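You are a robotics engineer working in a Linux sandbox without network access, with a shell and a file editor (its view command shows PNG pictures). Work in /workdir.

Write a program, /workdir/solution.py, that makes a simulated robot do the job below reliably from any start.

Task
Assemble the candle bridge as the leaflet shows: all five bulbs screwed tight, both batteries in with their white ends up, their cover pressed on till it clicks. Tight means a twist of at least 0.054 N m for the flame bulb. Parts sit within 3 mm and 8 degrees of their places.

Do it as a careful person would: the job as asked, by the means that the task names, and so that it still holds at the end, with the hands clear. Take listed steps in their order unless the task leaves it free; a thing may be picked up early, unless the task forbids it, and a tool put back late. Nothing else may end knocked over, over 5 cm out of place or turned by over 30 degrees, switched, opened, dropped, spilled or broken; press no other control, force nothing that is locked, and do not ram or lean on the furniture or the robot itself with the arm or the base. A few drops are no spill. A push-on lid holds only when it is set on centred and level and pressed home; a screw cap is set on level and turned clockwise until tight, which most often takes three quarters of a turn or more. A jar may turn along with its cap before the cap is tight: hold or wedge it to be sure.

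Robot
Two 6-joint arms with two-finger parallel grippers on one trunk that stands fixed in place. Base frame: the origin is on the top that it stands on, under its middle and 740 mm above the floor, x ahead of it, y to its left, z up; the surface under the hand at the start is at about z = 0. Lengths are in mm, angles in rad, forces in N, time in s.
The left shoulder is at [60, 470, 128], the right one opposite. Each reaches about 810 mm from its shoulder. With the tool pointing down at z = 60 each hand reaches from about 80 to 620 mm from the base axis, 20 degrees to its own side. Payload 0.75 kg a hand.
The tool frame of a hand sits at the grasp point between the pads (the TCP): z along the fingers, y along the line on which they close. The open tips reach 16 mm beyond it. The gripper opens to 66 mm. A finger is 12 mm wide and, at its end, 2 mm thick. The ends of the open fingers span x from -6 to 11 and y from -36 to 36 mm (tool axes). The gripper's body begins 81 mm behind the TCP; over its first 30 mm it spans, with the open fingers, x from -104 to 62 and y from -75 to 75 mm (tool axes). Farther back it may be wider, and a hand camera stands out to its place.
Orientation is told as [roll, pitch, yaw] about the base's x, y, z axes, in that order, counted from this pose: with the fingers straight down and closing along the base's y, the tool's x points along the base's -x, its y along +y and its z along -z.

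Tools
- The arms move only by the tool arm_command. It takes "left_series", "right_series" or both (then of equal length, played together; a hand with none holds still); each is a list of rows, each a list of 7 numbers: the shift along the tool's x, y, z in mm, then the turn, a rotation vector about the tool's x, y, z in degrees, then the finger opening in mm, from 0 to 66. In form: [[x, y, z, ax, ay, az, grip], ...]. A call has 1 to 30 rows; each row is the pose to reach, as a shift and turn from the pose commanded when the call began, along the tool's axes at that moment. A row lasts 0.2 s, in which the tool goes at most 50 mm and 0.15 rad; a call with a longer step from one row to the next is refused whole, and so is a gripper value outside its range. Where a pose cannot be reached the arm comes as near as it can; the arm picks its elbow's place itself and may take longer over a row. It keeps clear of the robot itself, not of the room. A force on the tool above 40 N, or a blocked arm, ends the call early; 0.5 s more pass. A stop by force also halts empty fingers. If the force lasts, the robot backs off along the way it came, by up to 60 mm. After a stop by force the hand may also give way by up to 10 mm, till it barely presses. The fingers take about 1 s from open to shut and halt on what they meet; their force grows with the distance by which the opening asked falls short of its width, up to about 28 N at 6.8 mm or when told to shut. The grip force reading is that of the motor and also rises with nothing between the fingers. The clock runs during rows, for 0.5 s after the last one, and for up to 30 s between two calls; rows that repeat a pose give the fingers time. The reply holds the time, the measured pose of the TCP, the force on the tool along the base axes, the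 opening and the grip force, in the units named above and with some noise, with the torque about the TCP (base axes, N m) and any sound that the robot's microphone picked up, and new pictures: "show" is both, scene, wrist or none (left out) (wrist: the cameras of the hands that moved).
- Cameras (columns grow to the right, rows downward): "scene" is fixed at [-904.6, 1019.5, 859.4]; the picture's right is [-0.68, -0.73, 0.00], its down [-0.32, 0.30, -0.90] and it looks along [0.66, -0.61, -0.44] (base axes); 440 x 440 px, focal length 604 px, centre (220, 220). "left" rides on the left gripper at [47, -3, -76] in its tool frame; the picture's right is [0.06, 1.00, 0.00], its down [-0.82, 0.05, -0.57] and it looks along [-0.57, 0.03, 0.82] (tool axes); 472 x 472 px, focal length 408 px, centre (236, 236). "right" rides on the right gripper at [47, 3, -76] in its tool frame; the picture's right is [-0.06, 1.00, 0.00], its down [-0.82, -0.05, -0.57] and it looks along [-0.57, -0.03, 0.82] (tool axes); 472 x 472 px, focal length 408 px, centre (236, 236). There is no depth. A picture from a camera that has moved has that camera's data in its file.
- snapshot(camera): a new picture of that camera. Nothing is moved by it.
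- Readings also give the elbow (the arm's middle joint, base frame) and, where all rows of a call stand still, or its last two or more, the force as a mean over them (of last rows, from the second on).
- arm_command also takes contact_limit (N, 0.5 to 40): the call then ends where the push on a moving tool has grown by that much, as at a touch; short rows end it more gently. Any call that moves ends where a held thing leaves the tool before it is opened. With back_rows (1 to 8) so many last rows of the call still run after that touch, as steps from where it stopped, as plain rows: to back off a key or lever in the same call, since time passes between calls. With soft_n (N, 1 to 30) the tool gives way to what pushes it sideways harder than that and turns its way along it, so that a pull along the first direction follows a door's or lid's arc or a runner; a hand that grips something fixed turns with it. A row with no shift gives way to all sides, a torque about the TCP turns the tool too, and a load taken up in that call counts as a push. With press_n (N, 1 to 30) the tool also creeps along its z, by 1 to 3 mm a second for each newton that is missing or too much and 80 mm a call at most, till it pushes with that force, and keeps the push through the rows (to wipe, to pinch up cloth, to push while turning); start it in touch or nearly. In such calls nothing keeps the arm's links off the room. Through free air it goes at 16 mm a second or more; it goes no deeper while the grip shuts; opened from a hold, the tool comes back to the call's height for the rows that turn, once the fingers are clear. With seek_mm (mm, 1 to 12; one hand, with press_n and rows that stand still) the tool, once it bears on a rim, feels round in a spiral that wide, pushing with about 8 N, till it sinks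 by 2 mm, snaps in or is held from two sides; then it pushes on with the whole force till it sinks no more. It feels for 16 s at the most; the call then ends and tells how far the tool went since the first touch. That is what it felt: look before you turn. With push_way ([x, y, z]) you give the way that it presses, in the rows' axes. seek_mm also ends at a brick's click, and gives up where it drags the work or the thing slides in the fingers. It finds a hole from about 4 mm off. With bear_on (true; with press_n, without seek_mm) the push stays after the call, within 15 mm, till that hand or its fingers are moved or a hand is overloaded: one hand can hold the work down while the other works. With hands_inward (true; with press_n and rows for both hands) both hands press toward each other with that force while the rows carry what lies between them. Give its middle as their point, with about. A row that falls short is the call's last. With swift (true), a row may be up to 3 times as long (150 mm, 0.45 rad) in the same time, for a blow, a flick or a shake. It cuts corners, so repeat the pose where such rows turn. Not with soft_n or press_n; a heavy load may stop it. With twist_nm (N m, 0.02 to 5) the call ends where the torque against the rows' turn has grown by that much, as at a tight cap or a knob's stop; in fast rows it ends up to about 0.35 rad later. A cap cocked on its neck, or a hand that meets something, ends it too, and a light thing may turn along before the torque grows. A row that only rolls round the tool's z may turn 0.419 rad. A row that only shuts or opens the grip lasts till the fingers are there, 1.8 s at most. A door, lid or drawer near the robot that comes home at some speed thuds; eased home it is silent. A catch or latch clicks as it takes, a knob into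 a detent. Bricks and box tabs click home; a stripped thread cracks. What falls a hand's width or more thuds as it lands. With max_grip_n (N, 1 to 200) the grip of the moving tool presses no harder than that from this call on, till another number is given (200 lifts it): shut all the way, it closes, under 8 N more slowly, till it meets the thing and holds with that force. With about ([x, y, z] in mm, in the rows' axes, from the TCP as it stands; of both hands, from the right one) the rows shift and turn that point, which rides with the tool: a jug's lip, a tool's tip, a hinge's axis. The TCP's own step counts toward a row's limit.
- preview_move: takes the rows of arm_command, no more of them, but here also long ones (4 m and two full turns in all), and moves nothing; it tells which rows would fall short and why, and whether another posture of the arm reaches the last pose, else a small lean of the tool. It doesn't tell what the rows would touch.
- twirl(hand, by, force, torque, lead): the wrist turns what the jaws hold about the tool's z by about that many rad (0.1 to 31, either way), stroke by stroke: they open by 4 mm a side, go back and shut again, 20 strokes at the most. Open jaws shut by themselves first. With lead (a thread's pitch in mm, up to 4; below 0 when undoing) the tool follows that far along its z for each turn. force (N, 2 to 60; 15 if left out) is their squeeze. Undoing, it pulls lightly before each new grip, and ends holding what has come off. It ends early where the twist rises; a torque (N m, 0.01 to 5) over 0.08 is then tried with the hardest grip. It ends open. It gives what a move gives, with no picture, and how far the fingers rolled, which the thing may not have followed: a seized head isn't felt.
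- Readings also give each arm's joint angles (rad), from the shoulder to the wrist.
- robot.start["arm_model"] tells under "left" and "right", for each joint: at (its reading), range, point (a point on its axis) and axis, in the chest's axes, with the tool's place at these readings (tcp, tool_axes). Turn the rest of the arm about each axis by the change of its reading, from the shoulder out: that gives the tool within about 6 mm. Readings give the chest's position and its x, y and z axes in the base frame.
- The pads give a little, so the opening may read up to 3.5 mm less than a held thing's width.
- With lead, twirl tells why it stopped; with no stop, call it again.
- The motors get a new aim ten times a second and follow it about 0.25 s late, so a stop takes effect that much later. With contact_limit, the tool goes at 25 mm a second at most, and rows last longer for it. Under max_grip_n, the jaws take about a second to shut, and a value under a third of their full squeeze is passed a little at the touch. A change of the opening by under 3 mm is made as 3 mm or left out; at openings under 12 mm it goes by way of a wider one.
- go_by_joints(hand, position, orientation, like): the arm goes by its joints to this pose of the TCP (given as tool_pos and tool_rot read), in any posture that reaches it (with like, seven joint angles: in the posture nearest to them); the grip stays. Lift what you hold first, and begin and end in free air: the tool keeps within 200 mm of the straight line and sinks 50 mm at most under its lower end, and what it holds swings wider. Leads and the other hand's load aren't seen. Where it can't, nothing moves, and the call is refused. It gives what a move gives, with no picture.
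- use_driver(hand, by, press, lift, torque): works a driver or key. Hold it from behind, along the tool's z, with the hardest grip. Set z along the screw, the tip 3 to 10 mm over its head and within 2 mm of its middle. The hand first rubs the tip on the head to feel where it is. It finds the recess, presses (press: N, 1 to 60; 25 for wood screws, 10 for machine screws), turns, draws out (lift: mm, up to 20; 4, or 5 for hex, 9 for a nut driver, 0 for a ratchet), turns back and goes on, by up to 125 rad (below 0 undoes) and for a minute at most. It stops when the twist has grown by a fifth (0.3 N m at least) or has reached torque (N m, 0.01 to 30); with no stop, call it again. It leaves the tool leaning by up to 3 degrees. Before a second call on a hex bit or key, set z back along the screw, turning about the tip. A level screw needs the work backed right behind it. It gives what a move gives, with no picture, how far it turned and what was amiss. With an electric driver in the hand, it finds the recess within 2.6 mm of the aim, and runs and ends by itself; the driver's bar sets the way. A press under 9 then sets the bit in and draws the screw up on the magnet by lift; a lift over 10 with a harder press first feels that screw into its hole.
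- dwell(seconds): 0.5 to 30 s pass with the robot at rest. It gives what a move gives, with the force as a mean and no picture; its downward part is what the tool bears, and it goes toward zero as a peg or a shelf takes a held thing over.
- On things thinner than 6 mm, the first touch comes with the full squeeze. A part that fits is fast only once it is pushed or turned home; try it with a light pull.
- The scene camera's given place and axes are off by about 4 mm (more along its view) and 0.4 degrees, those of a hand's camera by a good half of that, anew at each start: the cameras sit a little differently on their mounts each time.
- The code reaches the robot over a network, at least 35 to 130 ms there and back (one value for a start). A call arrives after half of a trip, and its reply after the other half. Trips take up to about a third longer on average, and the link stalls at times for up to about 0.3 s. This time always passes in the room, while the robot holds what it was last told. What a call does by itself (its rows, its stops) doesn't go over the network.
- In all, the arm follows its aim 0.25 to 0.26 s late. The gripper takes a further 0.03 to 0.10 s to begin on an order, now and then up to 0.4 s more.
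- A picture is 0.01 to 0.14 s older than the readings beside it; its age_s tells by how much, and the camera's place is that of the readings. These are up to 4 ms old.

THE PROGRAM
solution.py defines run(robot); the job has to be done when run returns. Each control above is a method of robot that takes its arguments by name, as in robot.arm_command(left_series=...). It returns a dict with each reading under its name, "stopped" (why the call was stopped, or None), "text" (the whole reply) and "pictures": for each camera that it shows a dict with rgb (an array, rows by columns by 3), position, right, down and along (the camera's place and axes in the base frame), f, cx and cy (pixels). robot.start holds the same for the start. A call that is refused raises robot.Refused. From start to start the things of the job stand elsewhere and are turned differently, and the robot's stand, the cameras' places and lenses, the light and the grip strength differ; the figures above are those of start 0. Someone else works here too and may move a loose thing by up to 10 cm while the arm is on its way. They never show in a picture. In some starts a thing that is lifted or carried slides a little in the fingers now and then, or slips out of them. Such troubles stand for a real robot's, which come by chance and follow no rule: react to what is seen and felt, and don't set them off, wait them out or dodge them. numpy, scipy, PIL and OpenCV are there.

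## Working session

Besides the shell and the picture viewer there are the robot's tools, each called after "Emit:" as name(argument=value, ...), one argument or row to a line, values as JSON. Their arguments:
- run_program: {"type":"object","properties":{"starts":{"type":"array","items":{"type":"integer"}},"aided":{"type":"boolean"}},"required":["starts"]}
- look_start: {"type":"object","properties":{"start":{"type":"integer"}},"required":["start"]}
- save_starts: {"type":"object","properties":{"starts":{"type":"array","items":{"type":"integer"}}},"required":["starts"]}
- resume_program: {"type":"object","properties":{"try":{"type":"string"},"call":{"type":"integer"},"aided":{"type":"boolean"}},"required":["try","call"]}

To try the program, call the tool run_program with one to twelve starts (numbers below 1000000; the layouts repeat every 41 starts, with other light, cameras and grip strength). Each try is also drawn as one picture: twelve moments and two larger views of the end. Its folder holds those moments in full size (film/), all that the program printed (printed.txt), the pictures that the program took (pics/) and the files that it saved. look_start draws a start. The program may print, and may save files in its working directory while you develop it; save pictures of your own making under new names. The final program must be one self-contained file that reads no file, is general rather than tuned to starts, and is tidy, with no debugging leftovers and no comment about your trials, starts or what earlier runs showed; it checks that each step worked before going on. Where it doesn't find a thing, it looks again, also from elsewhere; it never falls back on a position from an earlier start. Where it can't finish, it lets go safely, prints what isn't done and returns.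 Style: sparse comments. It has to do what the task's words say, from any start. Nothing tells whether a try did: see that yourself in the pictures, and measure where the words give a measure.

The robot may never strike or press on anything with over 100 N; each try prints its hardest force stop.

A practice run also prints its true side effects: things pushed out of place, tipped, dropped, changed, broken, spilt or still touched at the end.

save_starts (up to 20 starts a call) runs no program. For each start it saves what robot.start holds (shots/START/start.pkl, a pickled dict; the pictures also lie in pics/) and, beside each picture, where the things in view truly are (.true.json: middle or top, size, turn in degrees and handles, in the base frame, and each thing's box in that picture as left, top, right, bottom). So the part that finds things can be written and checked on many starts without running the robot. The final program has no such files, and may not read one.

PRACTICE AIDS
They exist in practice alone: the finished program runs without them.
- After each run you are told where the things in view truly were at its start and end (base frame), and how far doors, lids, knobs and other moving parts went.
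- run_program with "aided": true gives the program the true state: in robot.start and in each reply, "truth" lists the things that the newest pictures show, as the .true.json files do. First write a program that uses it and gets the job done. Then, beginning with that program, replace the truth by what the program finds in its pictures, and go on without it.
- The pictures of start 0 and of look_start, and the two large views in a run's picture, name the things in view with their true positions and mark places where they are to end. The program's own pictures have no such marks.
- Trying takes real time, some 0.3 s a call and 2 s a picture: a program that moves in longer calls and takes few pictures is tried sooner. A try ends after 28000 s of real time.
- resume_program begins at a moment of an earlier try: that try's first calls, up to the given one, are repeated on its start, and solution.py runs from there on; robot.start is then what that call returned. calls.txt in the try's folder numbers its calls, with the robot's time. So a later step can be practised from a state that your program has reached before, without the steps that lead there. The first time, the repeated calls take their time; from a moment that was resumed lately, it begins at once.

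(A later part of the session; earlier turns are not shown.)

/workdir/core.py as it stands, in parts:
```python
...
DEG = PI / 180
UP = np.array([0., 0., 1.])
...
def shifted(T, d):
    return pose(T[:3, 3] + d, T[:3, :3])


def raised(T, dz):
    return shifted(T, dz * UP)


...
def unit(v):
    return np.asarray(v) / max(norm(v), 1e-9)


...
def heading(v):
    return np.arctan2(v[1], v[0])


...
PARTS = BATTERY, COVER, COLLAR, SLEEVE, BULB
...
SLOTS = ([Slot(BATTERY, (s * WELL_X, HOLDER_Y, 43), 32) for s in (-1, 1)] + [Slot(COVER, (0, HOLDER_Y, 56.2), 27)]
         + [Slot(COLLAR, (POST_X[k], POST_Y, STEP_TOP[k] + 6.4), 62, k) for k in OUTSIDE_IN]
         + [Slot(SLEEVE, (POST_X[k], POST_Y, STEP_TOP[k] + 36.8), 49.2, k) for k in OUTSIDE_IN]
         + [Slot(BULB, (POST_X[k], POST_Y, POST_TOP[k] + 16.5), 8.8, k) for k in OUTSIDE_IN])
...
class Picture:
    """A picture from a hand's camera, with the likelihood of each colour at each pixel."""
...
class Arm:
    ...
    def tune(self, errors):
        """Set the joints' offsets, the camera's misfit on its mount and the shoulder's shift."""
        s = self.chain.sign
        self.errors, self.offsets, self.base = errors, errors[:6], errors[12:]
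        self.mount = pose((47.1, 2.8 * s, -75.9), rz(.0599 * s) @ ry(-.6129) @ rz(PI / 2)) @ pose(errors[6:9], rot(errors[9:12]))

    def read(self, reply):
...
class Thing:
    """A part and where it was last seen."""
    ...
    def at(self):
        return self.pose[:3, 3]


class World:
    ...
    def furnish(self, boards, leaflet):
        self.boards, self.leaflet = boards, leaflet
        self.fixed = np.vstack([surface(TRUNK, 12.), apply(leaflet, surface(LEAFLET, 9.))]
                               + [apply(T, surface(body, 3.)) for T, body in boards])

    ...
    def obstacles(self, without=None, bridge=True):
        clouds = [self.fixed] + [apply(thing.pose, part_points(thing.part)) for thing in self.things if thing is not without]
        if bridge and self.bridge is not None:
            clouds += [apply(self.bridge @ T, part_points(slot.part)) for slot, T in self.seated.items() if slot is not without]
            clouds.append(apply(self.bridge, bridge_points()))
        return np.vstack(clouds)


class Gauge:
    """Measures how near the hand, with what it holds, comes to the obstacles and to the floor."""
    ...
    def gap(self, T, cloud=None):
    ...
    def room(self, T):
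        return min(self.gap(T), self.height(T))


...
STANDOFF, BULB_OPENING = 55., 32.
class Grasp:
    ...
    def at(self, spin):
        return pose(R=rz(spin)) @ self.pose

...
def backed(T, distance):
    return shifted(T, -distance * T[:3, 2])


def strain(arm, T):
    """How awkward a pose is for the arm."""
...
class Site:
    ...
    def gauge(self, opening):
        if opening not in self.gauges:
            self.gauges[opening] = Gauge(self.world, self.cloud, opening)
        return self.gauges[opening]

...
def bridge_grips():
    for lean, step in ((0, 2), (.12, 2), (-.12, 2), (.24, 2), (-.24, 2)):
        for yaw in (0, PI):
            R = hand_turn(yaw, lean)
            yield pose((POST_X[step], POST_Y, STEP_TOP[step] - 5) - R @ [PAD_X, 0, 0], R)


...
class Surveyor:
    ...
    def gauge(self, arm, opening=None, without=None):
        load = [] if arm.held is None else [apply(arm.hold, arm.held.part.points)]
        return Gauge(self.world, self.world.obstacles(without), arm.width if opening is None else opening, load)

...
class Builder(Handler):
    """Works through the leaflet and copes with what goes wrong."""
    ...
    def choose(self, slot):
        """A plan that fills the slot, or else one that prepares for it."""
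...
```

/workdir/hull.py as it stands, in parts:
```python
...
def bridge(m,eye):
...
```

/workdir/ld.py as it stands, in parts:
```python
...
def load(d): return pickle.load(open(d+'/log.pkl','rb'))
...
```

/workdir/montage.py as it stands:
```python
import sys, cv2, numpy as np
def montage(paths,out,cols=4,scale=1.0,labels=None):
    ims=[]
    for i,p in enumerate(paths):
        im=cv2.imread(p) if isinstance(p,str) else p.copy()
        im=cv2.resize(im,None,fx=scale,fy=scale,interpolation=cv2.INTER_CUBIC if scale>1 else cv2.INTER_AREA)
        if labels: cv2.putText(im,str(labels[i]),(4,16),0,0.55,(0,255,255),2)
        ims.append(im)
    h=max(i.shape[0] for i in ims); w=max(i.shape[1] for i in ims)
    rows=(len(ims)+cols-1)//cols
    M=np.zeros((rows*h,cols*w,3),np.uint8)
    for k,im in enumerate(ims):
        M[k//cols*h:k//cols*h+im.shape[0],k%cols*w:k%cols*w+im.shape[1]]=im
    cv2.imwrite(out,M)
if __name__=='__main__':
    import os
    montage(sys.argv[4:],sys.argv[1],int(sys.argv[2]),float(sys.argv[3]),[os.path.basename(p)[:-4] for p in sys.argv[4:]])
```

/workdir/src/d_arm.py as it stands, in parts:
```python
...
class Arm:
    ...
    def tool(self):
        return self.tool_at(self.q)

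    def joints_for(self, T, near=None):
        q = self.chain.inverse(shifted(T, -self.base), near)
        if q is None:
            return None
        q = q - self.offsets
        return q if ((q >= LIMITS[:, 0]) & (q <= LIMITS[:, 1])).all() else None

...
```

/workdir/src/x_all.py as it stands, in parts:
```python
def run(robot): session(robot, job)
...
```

View /workdir/runs/025_start13/film.png

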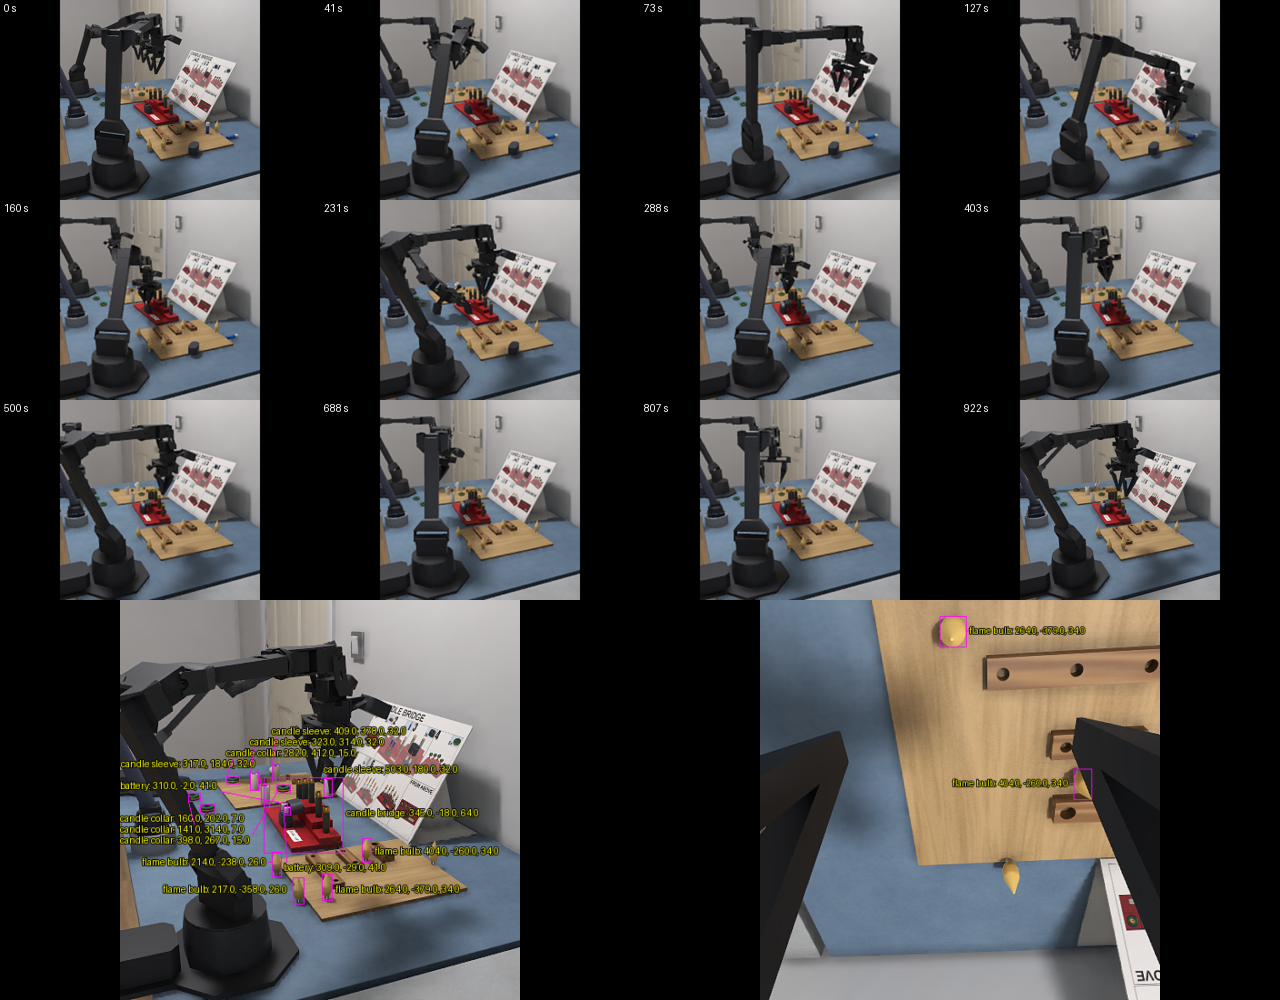

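```bash
cd /workdir && for d in runs/02[1-5]_*; do echo "== $d"; awk '/^SLOT 2 /{f=1} /^SLOT 3 /{f=0} f' $d/dbg.txt | grep -E "pick|down -8|down 13|down -3|press|HEARD|grip|seen" | cut -c1-130 | sed 's/  */ /g' | head -30; done 2>/dev/null | head -120
```

```text
== runs/021_start4
== runs/022_start4
== runs/023_start4
== runs/024_start4
 pick cover right [ 507.34 -298.47 21.6 ] up 1.00 lean 0 cost 3.55 score 0.61 160 [ 0.17 -0.33 0.09 -0.12 -0.06 -0.55]
 grip 54.3 26.6
 down -8 [-0.27 -0.3 -1.4 0.83 -0.48 0.25] [ 5.4 12.7 2.7]
 down 13.5 [-0.44 1.31 -0.4 0.21 -0.13 -0.05] [ -6.9 -19.2 -1.9]
 down -3 [-1.05 2.64 6.89 0.96 0.06 0.03] [ 2.7 8.2 14.5]
 press 10 68.12 [ 1.9 5.6 13.7]
 press 14 68.03 [ 3.4 9. 17. ]
 press 18 66.88 [ 5. 15.4 19.3]
 press 22 66.71 [ 4. 10.7 19.7]
 press 26 66.53 [ 3. 7. 19.2]
 press 30 65.38 [-1.7 -1.3 17.5]
 press 34 64.71 [ 6.8 18.5 27.2]
HEARD snap
 press 38 57.5 [ 3.5 7. 17.2]
 seen cover 0.65 200 26590 0.63 [-0.05 0.13 0.43 0.63 0.17 -0.21]
== runs/025_start1
 pick cover right [ 321.97 -464.09 15.65] up -0.00 lean 38 cost 4.42 score 0.7 156 [ 0.71 -1.42 1.07 -0.08 -0.35 -0.04]
 grip 54.2 26.2
 pick cover right [ 435. -500. 14.2] up 1.00 lean 0 cost 2.58 score 0.92 158 [-1.55 1.29 2.63 -0.04 -0.01 0.16]
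 grip 54.2 25.6
 down 13.5 [-0.5 -0.2 -1.35 -0.07 -0.19 -0.09] [2.8 5.2 5. ]
 down -3 [-0.22 0.54 4.51 0.51 -0.12 -0.28] [ 0.8 4. 11.2]
 press 12 66.1 [ 3.8 11.1 15. ]
 press 16 66.2 [-1.3 -4.6 11.6]
HEARD snap
 press 20 65.33 [ 0.5 -3.3 11.9]
 seen cover 0.70 174 20330 0.84 [-0.01 0.1 0.19 0.77 0.23 -0.48]
== runs/025_start13
 pick cover right [ 359.58 -433.04 23.88] up 1.00 lean 0 cost 3.18 score 0.87 162 [ 0.8 0.64 -0.76 2.91 -1.37 0.15]
 grip 54.2 25.9
 down -8 [ 0.37 -0.44 0.86 -0.1 -0.05 0.02] [4. 5.8 6.2]
 down 13.5 [ 0.4 -0.47 0.45 -0.05 -0.09 0.01] [4.4 5.4 7.4]
 down -3 [ 2.74 0.97 7.32 0.41 -0.57 -0.17] [11.4 15.2 17.4]
 press 12 70.55 [ 2. 2.6 10.1]
 press 16 70.01 [-1.7 -3.1 12.5]
 press 20 69.22 [10.1 16.1 20. ]
 press 24 68.72 [ 8.1 14.1 19.2]
 press 28 68.51 [ 3.7 5.4 18.8]
 press 32 66.26 [ 4.4 8.3 20.1]
 press 36 65.85 [11.7 19.8 27.8]
 press 40 63.89 [ 8.1 10.7 23. ]
 press 44 59.58 [10.9 17.2 22.6]
 press 48 48.87 [ 4.3 9.5 12.5]
 press 52 44.62 [10.6 21.7 15.1]
 press 56 39.75 [ 1.6 8. 12. ]
TROUBLE the cover did not click press
 pick cover right [ 307.82 -165.9 15.03] up -0.11 lean 52 cost 13.75 score 0.04 160 [ 0.93 2. 1.01 -5.58 -0.18 0.47]
 peek peek_01_pick.png
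TROUBLE the cover is not where it was pick
== runs/025_start20
 pick cover right [ 537.09 -269. 18.26] up 0.97 lean 10 cost 7.38 score 0.6 150 [-0.62 0.68 0.32 1.37 1.41 1.56]
 peek peek_02_pick.png
 grip 54.2 25.4
 down -8 [ 0. -0.23 1.96 0.32 -0.03 0.12] [2. 1.8 6.2]
 down 13.5 [ 0.02 -0.58 -0.36 -0.11 0.1 0.05] [-3.2 -8.7 0.6]
 down -3 [ 0. 0.72 4.77 -0.02 0.03 0.27] [ 0.9 -0.3 11.2]
 press 12 68.92 [-0.4 -0.6 9.6]
 press 16 68.94 [ 0. -0.1 10.7]
 press 20 68.88 [ 1.2 6.5 12.8]
 press 24 68.85 [-0.7 2.1 13.6]
 press 28 68.65 [ 1.7 6.8 15.9]
HEARD snap
 press 32 67.16 [ 4.4 11.4 18.3]
 seen cover 0.71 172 19641 0.96 [-0.29 0.87 1.15 4.02 1.22 -0.03]
== runs/025_start6
 pick cover right [ 397.23 -425.15 22.81] up 1.00 lean 0 cost 2.45 score 0.87 166 [ 0.13 0.09 -0.04 0.03 0.09 -0.37]
 grip 54.2 26.0
 down -8 [-0.42 -0.02 0.55 0.03 -0.5 0.13] [0.3 1.7 5.3]
 down 13.5 [-0.29 0.4 -0.36 0.37 -0.11 0.12] [0.9 2.4 5.1]
 down -3 [ 0.17 2.07 8.22 0.82 -0.15 0.04] [-1. 0.3 14.7]
 press 12 71.82 [-0.3 -1.5 9. ]
 press 16 71.5 [ 1.5 2.4 11.2]
 press 20 70.17 [ 4.1 7.2 16.4]
 press 24 70.11 [ 2. 4. 14.1]
 press 28 69.99 [ 4.6 8.5 18. ]
 press 32 69.09 [ 1.2 0.2 15. ]
 press 36 67.82 [ 7.9 11.2 21. ]
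 press 40 65.29 [ 6.9 9.5 17.5]
 press 44 60.7 [ 8.4 10.2 17. ]
 press 48 60.7 [ 4.5 5.4 15.2]
 press 52 60.54 [ 9.4 13.1 23.8]
HEARD snap
 press 56 59.78 [10.7 13.8 23.9]
 seen cover 0.70 193 24900 0.55 [ 0.03 -0.03 0.23 -0.12 -0.18 -0.23]
== runs/025_start7
 pick cover right [ 349.45 -205.46 22.27] up 1.00 lean 0 cost 3.05 score 0.86 159 [ 0.26 -0.03 0.03 -0.05 0.03 0.18]
 grip 54.3 23.1
 down -8 [-2.21 0.12 1.11 0.38 -0.15 0.04] [1.6 3.4 7.1]
 down 13.5 [ 1.16 0.06 1.58 0.38 -0.11 0.1 ] [-1. -1.3 4.8]
 down -3 [ 1.11 0.14 7.45 0.74 -0.32 -0.07] [ 3.8 3.8 18.8]
 press 12 70.27 [ 3.8 6.2 13.9]
 press 16 69.91 [ 7.9 11.4 16.8]
 press 20 69.72 [ 5.7 9.5 17.9]
 press 24 69.48 [ 3.7 6.7 17.4]
 press 28 68.6 [ 3.3 3.3 17.3]
 press 32 68.38 [ 6.5 9.3 21.1]
 press 36 67.63 [ 7.7 8.6 22.4]
 press 40 66.19 [ 6.1 8.8 20.9]
 press 44 65.64 [ 7.6 10.7 21.7]
 press 48 65.64 [ 5.3 6.2 24.2]
TROUBLE the cover did not click press
 pick cover right [ 435. -500. 14.2] up 1.00 lean 0 cost 2.28 score 0.9 159 [-0.35 -0.18 -0.53 0.06 0.11 0.12]
 grip 54.3 23.0
 down 13.5 [-0.2 -1.12 0.53 0.14 0.06 0.06] [1.8 1.8 6. ]
 down -3 [ 0.3 0.02 4.77 0.37 -0.08 0.2 ] [ 1.4 0.7 15.4]
HEARD snap
 press 12 66.42 [ 3.7 5.7 14. ]
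 seen cover 0.71 186 23029 0.97 [ 0.03 -0.04 0.21 -0.19 -0.22 0.06]
== runs/025_start9
 pick cover right [ 230.86 -479.19 22.45] up 1.00 lean 10 cost 7.04 score 0.87 158 [ 0.23 -0.19 0.31 0.74 -0.62 -0.36]
 grip 54.2 26.3
 down -8 [ 0.05 -0.18 0.52 0.31 -0.26 -0.18] [-1.1 -0.2 4.3]
 down 13.5 [-0.11 0.39 1.68 0.18 -0.13 -0.1 ] [-2. -4.1 3.5]
 down -3 [-0.07 2.18 8.09 1.17 -0.24 0.12] [ 1.7 5.3 13.8]
 press 12 71.54 [ 5.3 11.1 15.4]
 press 16 71.38 [ 3. 6.1 14.5]
```

```bash
cd /workdir && cat tplan.py | head -70; ls shots | wc -l; cat ld.py | head -40
```

```text
from ds import *
import time,sys
core.log=print
for d in CR[int(sys.argv[1]):int(sys.argv[2])]:
    L=load(d); er,B,boards,leaf=pickle.load(open(d+'/cal.pkl','rb'))[:4]
    if d.endswith('start1'): leaf=pose((452,2,0))
    s=Handler(R(L[0][2])); w=s.world; w.bridge=B; w.furnish(boards,leaf)
    for a,e in zip(s.arms,er): a.tune(e)
    w.things=[Thing(KINDS[t['name']],T) for t,T,sc in pickle.load(open('ds.pkl','rb'))[d]]
    t=time.time()
    try:
        arm,G,path,goal=plan_haul(w,s.arms); print(d,arm.side,B[:2,3],int(heading(B[:,0])/DEG),'->',goal[:2,3],int(heading(goal[:,0])/DEG),'h',path[-1][2,3],len(path),'%.1f s'%(time.time()-t)); w.bridge=goal
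    except Trouble as e: print(d,e); continue
    out=[]; t=time.time()
    for slot in SLOTS:
        th=[t for t in w.things if t.part is slot.part]
        if not th: continue
        p=plan_transfer(w,th[0],[Site(w,a,w.bridge@slot.pose,None,slot.entry+10) for a in s.arms]); out.append('%s%s:%s'%(slot.part.name[:2],'*'*int(th[0].pose[2,2]<.9),'%s%.0f/%.1f'%(p.arm.side[0],p.grasp.lean/DEG,p.cost) if p.arm else th[0].at.round()))
        w.things.remove(th[0]); w.seated[slot]=slot.pose
    print('   ',*out,'%.0f s'%(time.time()-t))
45
import pickle,glob,numpy as np,cv2
from montage import montage
np.set_printoptions(precision=2,suppress=True,linewidth=170)
def load(d): return pickle.load(open(d+'/log.pkl','rb'))
def shots(L):
    out=[]
    for i,(n,kw,o) in enumerate(L):
        if isinstance(o,dict):
            for h in('left','right'):
                if h in o.get('pictures',{}): out.append((i,h,o))
    return out
RUNS=['runs/010_start1']+sorted(glob.glob('runs/011_*'))
```

```bash
cd /workdir && ls shots | tr '\n' ' '; ls shots/13 shots/13/pics; python3 -c "
import json,glob
for f in sorted(glob.glob('shots/13/pics/*.true.json'))[-1:]:
    J=json.load(open(f)); print(type(J)); 
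    for t in (J if isinstance(J,list) else J['things'])[:40]: print({k:v for k,v in t.items() if k!='box'})
" | cut -c1-220; cat ds.py | head -40
```

```text
0 1 10 11 12 13 14 15 16 17 18 19 2 20 21 22 23 24 25 26 27 28 29 3 30 31 32 33 34 35 36 37 38 39 4 40 41 42 5 6 7 8 82 83 9 shots/13:
pics
start.pkl

shots/13/pics:
000_left.json
000_left.png
000_left.true.json
000_right.json
000_right.png
000_right.true.json
000_scene.json
000_scene.png
000_scene.true.json
<class 'dict'>
{'name': 'candle bridge', 'centre': [369.0, -20.0, 64.0], 'size': [280.0, 120.0, 128.0], 'yaw': -86.0, 'tilt': 0, 'foot_top_z': [0.0, 128.0]}
{'name': 'candle collar', 'centre': [160.0, 202.0, 7.0], 'size': [39.0, 39.0, 13.0], 'yaw': -78.0, 'tilt': 0, 'foot_top_z': [0.0, 13.0]}
{'name': 'candle sleeve', 'centre': [317.0, 184.0, 32.0], 'size': [22.0, 22.0, 48.0], 'yaw': 52.0, 'tilt': 0, 'foot_top_z': [8.0, 56.0]}
{'name': 'candle sleeve', 'centre': [323.0, 314.0, 32.0], 'size': [22.0, 22.0, 48.0], 'yaw': 89.0, 'tilt': 0, 'foot_top_z': [8.0, 56.0]}
{'name': 'candle collar', 'centre': [141.0, 314.0, 7.0], 'size': [39.0, 39.0, 13.0], 'yaw': 14.0, 'tilt': 0, 'foot_top_z': [0.0, 13.0]}
{'name': 'candle sleeve', 'centre': [503.0, 180.0, 32.0], 'size': [22.0, 22.0, 48.0], 'yaw': -98.0, 'tilt': 0, 'foot_top_z': [8.0, 56.0]}
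{'name': 'candle collar', 'centre': [398.0, 267.0, 15.0], 'size': [39.0, 39.0, 13.0], 'yaw': 116.0, 'tilt': 0, 'foot_top_z': [8.0, 21.0]}
{'name': 'candle sleeve', 'centre': [409.0, 378.0, 32.0], 'size': [22.0, 22.0, 48.0], 'yaw': -94.0, 'tilt': 0, 'foot_top_z': [8.0, 56.0]}
{'name': 'battery', 'centre': [562.0, -386.0, 7.0], 'size': [14.0, 14.0, 50.0], 'yaw': 90.0, 'tilt': 90, 'foot_top_z': [-2.0, 16.0]}
{'name': 'battery', 'centre': [483.0, -325.0, 33.0], 'size': [14.0, 14.0, 50.0], 'yaw': 72.0, 'tilt': 0, 'foot_top_z': [8.0, 59.0]}
{'name': 'flame bulb', 'centre': [264.0, -379.0, 34.0], 'size': [19.0, 19.0, 51.0], 'yaw': 8.0, 'tilt': 0, 'foot_top_z': [8.0, 59.0]}
{'name': 'flame bulb', 'centre': [214.0, -238.0, 26.0], 'size': [19.0, 19.0, 51.0], 'yaw': 176.0, 'tilt': 0, 'foot_top_z': [0.0, 51.0]}
{'name': 'flame bulb', 'centre': [217.0, -358.0, 26.0], 'size': [19.0, 19.0, 51.0], 'yaw': -21.0, 'tilt': 0, 'foot_top_z': [0.0, 51.0]}
{'name': 'flame bulb', 'centre': [404.0, -260.0, 34.0], 'size': [19.0, 19.0, 51.0], 'yaw': -15.0, 'tilt': 0, 'foot_top_z': [8.0, 59.0]}
{'name': 'flame bulb', 'centre': [526.0, -328.0, 34.0], 'size': [19.0, 19.0, 51.0], 'yaw': 153.0, 'tilt': 0, 'foot_top_z': [8.0, 59.0]}
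{'name': 'battery cover', 'centre': [358.0, -436.0, 22.0], 'size': [55.0, 30.0, 28.0], 'yaw': 42.0, 'tilt': 0, 'foot_top_z': [8.0, 37.0]}
from ld import *
from core import *
import core
class R:
    def __init__(s,o): s.start=o
KINDS={'battery':BATTERY,'battery cover':COVER,'candle collar':COLLAR,'candle sleeve':SLEEVE,'flame bulb':BULB}
CR=['runs/013_start13']+sorted(glob.glob('runs/014_*'))
def overlay(p,solids,s=1,hidden=None,im=None):
    if im is None: im=cv2.resize(p.rgb[:,:,::-1].astype(np.uint8),None,fx=s,fy=s,interpolation=cv2.INTER_CUBIC)
    X,u,n,own,other=p.contour(solids,p.hidden if hidden is None else hidden,3)
    if len(u):
      sh,cl=p.edges(u,n,own,other,2.5)
      for a,e,c in zip(u,sh,cl): cv2.circle(im,tuple(np.int32((a*s+(s-1)/2)*16)),14,(0,255,0) if abs(e)<.8 and c>.15 else (255,0,255),-1,16,4)
    return im
def crop(p,body,T,s=3,r=70,camera=None,hidden=None):
    c=p.camera if camera is None else camera
    im=overlay(p,seen_from(c,body,T),s,hidden); u=np.clip(p.project(apply(inv(c),T[:3,3])),r,471-r).astype(int)*s
    return im[u[1]-r*s:u[1]+r*s,u[0]-r*s:u[0]+r*s]
def run_data(d,first=1,last=None):
    L=load(d); er,B,boards,leaf=pickle.load(open(d+'/cal.pkl','rb'))[:4]
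    arms={h:Arm(R(L[0][2]),h) for h in('left','right')}
    for a,e in zip(arms.values(),er): a.tune(e); a.calibrated=True
    P=[]
    for i,h,o in shots(L)[2:][first-1:last]:
        arms[h].read(o); p=Picture(arms[h],o['pictures'][h]); p.i=i; P.append(p)
    tr={}
    for n,kw,o in L:
        if isinstance(o,dict):
            for t in o.get('truth',[]): tr[t['name'],tuple(t['centre'])]=t
    tr=list(tr.values()); tb=[t for t in tr if t['name']=='candle bridge']
    off=np.r_[B[:2,3]-tb[0]['centre'][:2],0] if tb else np.zeros(3)
    return P,tr,off,B,boards,leaf
def guesses(t,off):
    c=np.array(t['centre'])+off; Z=rz(t['yaw']*DEG)
    if t['tilt']<3: return [pose(c,Z if t['name']!='battery cover' else Z@rz(a)) for a in ((0,PI/2) if t['name']=='battery cover' else (0,))]
    return [pose(c,Z@rz(b)@rot(np.array([np.cos(a),np.sin(a),0])*t['tilt']*DEG)) for a in np.arange(4)*PI/2 for b in ((0,PI/2) if t['name']=='battery cover' else (0,))]
def near_views(P,T,n=5,far=420):
    V=[p for p in P if p.sees(T[:3,3])[1] and norm(p.camera[:3,3]-T[:3,3])<far]
    return sorted(V,key=lambda p:norm(p.camera[:3,3]-T[:3,3]))[:n]
if __name__=='__main__':
```

```bash
cd /workdir && cat > st.py <<'EOF'
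"""Offline: a Builder as it was at a checkpoint of a run."""
from ld import *
import core, time
from core import *
core.log=lambda *a: None
core.peek=lambda *a,**k: None
class R:
    def __init__(s,o): s.start=o
def states(d): return pickle.load(open(d+'/states.pkl','rb'))
def builder(d,call=None,L=None):
    S=states(d); st=S[min(S) if call is None else call]; L=L or load(d)
    s=Builder(R(L[0][2])); w=s.world
    for a,(e,c,o,held,hold) in zip(s.arms,st['arms']):
        a.read(L[st['call']][2]); a.tune(e); a.calibrated=True; a.command,a.opening=c,o
    w.bridge=st['bridge']; w.furnish(st['boards'],st['leaflet'])
    w.things=[Thing(PARTS[k],T) for k,T in st['things']]; w.seated={SLOTS[k]:T for k,T in st['seated'].items()}
    s.L=L
    return s
def pic(s,i,side=None):
    o=s.L[i][2]
    for a in s.arms:
        if a.side in o.get('pictures',{}) and side in (None,a.side):
            a.read(o); return Picture(a,o['pictures'][a.side])
EOF
cat > t.py <<'EOF'
from st import *
for n in (1,6,7,9,13,20):
    s=builder('runs/025_start%d'%n); w=s.world
    print(n,w.bridge[:2,3],heading(w.bridge[:,0])/DEG)
    around=Gauge(w,w.obstacles(),66)
    for G in bridge_grips():
        print('   ',(w.bridge@G)[:3,2],[[round(strain(a,raised(w.bridge@G,z)),1) for z in (0,85)] for a in s.arms],min(around.gap(raised(w.bridge@G,z)) for z in (0,40,80)))
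    if n>6: break
EOF
python3 t.py; sed -n 112,124p runs/025_start9/dbg.txt | cut -c1-150; sed -n 44,60p runs/025_start20/dbg.txt | cut -c1-150
```

```text
1 [242.   -30.22] -169.03981329227545
    [ 0.  0. -1.] [[np.float64(2.0), inf], [np.float64(0.4), np.float64(0.4)]] 7.0
    [ 0.  0. -1.] [[np.float64(2.0), inf], [np.float64(0.2), np.float64(0.2)]] 7.0
    [ 0.12  0.02 -0.99] [[np.float64(1.7), inf], [np.float64(0.4), np.float64(0.4)]] 7.0
    [-0.12 -0.02 -0.99] [[np.float64(2.5), inf], [np.float64(0.1), np.float64(0.1)]] 7.0
    [-0.12 -0.02 -0.99] [[np.float64(2.4), inf], [np.float64(0.3), np.float64(0.3)]] 7.0
    [ 0.12  0.02 -0.99] [[np.float64(1.7), inf], [np.float64(0.2), np.float64(0.2)]] 7.0
    [ 0.23  0.05 -0.97] [[np.float64(1.4), np.float64(5.1)], [np.float64(0.4), np.float64(0.4)]] 4.020447
    [-0.23 -0.05 -0.97] [[np.float64(3.0), inf], [np.float64(0.2), np.float64(0.2)]] 4.1174927
    [-0.23 -0.05 -0.97] [[np.float64(3.0), inf], [np.float64(0.4), np.float64(0.4)]] 1.5776978
    [ 0.23  0.05 -0.97] [[np.float64(1.5), np.float64(5.3)], [np.float64(0.3), np.float64(0.3)]] 1.577713
6 [265.22  -7.79] -51.02939619289721
    [ 0.  0. -1.] [[np.float64(0.0), np.float64(0.4)], [np.float64(0.4), np.float64(1.4)]] 6.9999847
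    [ 0.  0. -1.] [[inf, inf], [np.float64(0.3), np.float64(1.5)]] 6.9999847
    [-0.08  0.09 -0.99] [[np.float64(0.3), np.float64(1.8)], [np.float64(0.3), np.float64(0.9)]] 6.9999847
    [ 0.08 -0.09 -0.99] [[np.float64(1.8), np.float64(1.8)], [np.float64(0.6), np.float64(2.5)]] 6.9999847
    [ 0.08 -0.09 -0.99] [[np.float64(0.0), np.float64(0.0)], [np.float64(0.6), np.float64(2.4)]] 6.9999847
    [-0.08  0.09 -0.99] [[inf, inf], [np.float64(0.2), np.float64(0.9)]] 6.9999847
    [-0.15  0.18 -0.97] [[np.float64(1.4), np.float64(5.5)], [np.float64(0.4), np.float64(0.6)]] 4.0204163
    [ 0.15 -0.18 -0.97] [[np.float64(1.5), np.float64(1.6)], [np.float64(1.1), np.float64(4.1)]] 4.1174774
    [ 0.15 -0.18 -0.97] [[np.float64(0.0), np.float64(0.0)], [np.float64(1.1), np.float64(3.7)]] 1.577713
    [-0.15  0.18 -0.97] [[inf, inf], [np.float64(0.3), np.float64(0.5)]] 1.577713
7 [289.68  -4.33] -35.571124711659735
    [ 0.  0. -1.] [[np.float64(0.1), np.float64(0.4)], [np.float64(0.8), np.float64(3.1)]] 6.9999847
    [ 0.  0. -1.] [[np.float64(0.6), np.float64(0.8)], [np.float64(0.8), np.float64(3.1)]] 6.9999847
    [-0.1   0.07 -0.99] [[np.float64(0.3), np.float64(1.6)], [np.float64(0.7), np.float64(2.6)]] 6.9999847
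    [ 0.1  -0.07 -0.99] [[np.float64(0.5), np.float64(0.5)], [np.float64(0.9), np.float64(3.7)]] 6.9999847
    [ 0.1  -0.07 -0.99] [[np.float64(0.1), np.float64(0.1)], [np.float64(1.0), np.float64(3.7)]] 6.9999847
    [-0.1   0.07 -0.99] [[np.float64(0.7), np.float64(1.8)], [np.float64(0.7), np.float64(2.7)]] 6.9999847
    [-0.19  0.14 -0.97] [[np.float64(1.1), np.float64(4.8)], [np.float64(0.6), np.float64(2.2)]] 4.020447
    [ 0.19 -0.14 -0.97] [[np.float64(0.4), np.float64(0.4)], [np.float64(1.2), np.float64(4.5)]] 4.1174927
    [ 0.19 -0.14 -0.97] [[np.float64(0.1), np.float64(0.1)], [np.float64(1.2), np.float64(4.4)]] 1.577713
    [-0.19  0.14 -0.97] [[np.float64(1.5), np.float64(4.2)], [np.float64(0.6), np.float64(2.3)]] 1.5776978
    down -4.5 [ 0.21  0.49 -1.42 -0.48  0.07  0.06] [  0.9 -17.    4.2]
    down 31.0 [ 0.24  0.22 -2.5   0.05 -0.05  0.12] [ 0.7 -5.9  6.7]
    down -3 [ 0.26 -0.37  2.53  0.06 -0.21  0.19] [ -1.3 -14.   15.3]
    bridge 0.61 573 [ 0.02 -0.07 -0.43  0.04  0.02 -0.11]
    seen collar 0.59 203 9953 0.77 [ 0.72 -0.7   0.17  1.75  2.5   0.12]
CHECKPOINT 139
SLOT 5 collar
TROUBLE no free way for the arm plan_route
TROUBLE no free way for the arm plan_route
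  pick collar left [445.15 199.23  11.58] up 0.96 lean 20 cost 7.7 score 0.93 173 [ 0.06  0.26  1.53  1.22  0.02 -0.11]
    at [-0.56  0.58  0.27 -0.39 -0.28  0.06]
    grip 38.1 18.8
    load 0.73 202 [ 0.41  0.01  1.21 -0.43  5.68 -0.18]
SLOT 1 battery
  pick battery right [ 476.36 -158.3     6.33] up 0.01 lean -90 cost 6.21 score 0.88 135 [-0.25 -0.12  0.24 -1.1  -0.25  2.62]
    at [-0.35  0.5  -0.06  0.16 -0.04 -0.09]
    grip 13.0 18.7
  lay down [ 435. -500.    7.] [0.76 0.65 0.  ]
    load 0.83 121 [-0.29 -0.03  0.58  0.02  2.07 -0.15]
  pick battery right [ 435. -500.    7.] up 0.00 lean 45 cost 13.9 score 0.59 89 [ 4.27  1.6  -0.85  0.63 -0.45 -0.66]
      peek peek_01_pick.png
    at [-0.02  0.3  -0.46 -0.18  0.14 -0.13]
    grip 12.8 18.6
TROUBLE no free way for the arm plan_route
  lay down [ 435. -500.   25.] [0. 0. 1.]
    load 0.98 52 [-1.31 -0.11  1.78  0.15 -0.4   0.2 ]
  pick battery right [ 435. -500.   25.] up 1.00 lean 0 cost 2.16 score 0.97 74 [-1.04 -0.13 -0.34 -0.02 -0.14 -0.19]
    at [-0.83 -0.1   0.17  0.13 -0.1   0.06]
    grip 12.6 19.0
    load 0.87 65 [-0.63  0.18  1.41 -0.54  0.05  0.07]
```

```bash
cd /workdir && cat > t.py <<'EOF'
from st import *
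s=builder('runs/025_start9',139); w=s.world
slot=SLOTS[5]
plan,direct=s.choose(slot); arm=plan.target.arm
T=plan.start@plan.grasp.at(plan.spin)
print(plan.thing.at,plan.grasp.lean/DEG,plan.cost,plan.opening,T[:3,2],T[:3,0],arm.side,arm.q,arm.tool[:3,3],arm.width)
q=arm.joints_for(backed(T,STANDOFF)); print(q)
for o in (arm.width,plan.opening,66):
    g=s.gauge(arm,o); print(o,g.room(arm.tool),g.room(backed(T,STANDOFF)),g.gap(T))
g=s.gauge(arm)
for rise in (0,30,60,120):
  for pull in (0,50,120):
    P=backed(T,STANDOFF); inward=unit((arm.chain.shoulder-P[:3,3])*[1,1,0]); P=shifted(P,UP*rise+pull*inward); print(rise,pull,g.room(P),arm.joints_for(P))
s=builder('runs/025_start13'); w=s.world
for G in bridge_grips():
    print('   ',(w.bridge@G)[:3,2],[[float(round(strain(a,raised(w.bridge@G,z)),1)) for z in (0,40,60,85)] for a in s.arms])
EOF
python3 t.py
```

```text
[144.26 223.48  15.61] 10.0 7.380612293488727 53.3 [-0.01  0.17 -0.98] [-0.07  0.98  0.17] left [ 1.51  0.72  0.98 -0.23  1.34  0.96] [138.23 -88.9   83.47] 45.6
[ 1.31 -0.04  2.14 -0.1   1.21 -0.22]
45.6 13.366326 40.0 3.3916473
53.3 13.980698 40.0 7.241638
66 13.980698 40.0 13.591644
0 0 40.0 [ 1.31 -0.04  2.14 -0.1   1.21 -0.22]
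0 50 40.0 [ 1.31 -0.19  2.32 -0.1   1.2  -0.21]
0 120 23.843353 [ 1.33 -0.44  2.53 -0.1   1.23 -0.2 ]
30 0 40.0 [ 1.31 -0.09  2.09 -0.1   1.32 -0.22]
30 50 40.0 [ 1.31 -0.25  2.25 -0.1   1.31 -0.22]
30 120 24.818298 [ 1.33 -0.5   2.46 -0.1   1.36 -0.21]
60 0 40.0 [ 1.31 -0.12  2.02 -0.1   1.42 -0.23]
60 50 40.0 [ 1.31 -0.29  2.18 -0.1   1.42 -0.22]
60 120 30.950104 [ 1.33 -0.54  2.38 -0.1   1.48 -0.21]
120 0 40.0 [ 1.31 -0.17  1.86 -0.1   1.62 -0.24]
120 50 40.0 [ 1.31 -0.33  2.02 -0.1   1.63 -0.23]
120 120 40.0 [ 1.33 -0.57  2.2  -0.1   1.69 -0.22]
    [ 0.  0. -1.] [[inf, inf, inf, inf], [2.1, 3.6, 4.9, inf]]
    [ 0.  0. -1.] [[inf, inf, inf, inf], [2.4, 4.2, inf, inf]]
    [-0.01  0.12 -0.99] [[inf, inf, inf, inf], [0.9, 1.5, 2.0, 3.2]]
    [ 0.01 -0.12 -0.99] [[2.5, 4.1, 5.8, inf], [inf, inf, inf, inf]]
    [ 0.01 -0.12 -0.99] [[2.9, 5.1, inf, inf], [5.2, inf, inf, inf]]
    [-0.01  0.12 -0.99] [[inf, inf, inf, inf], [0.9, 1.6, 2.3, 3.7]]
    [-0.02  0.24 -0.97] [[inf, inf, inf, inf], [0.4, 0.6, 0.9, 1.3]]
    [ 0.02 -0.24 -0.97] [[0.9, 1.5, 2.1, 3.1], [inf, inf, inf, inf]]
    [ 0.02 -0.24 -0.97] [[0.9, 1.7, 2.3, 3.7], [inf, inf, inf, inf]]
    [-0.02  0.24 -0.97] [[inf, inf, inf, inf], [0.3, 0.6, 0.9, 1.5]]
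```

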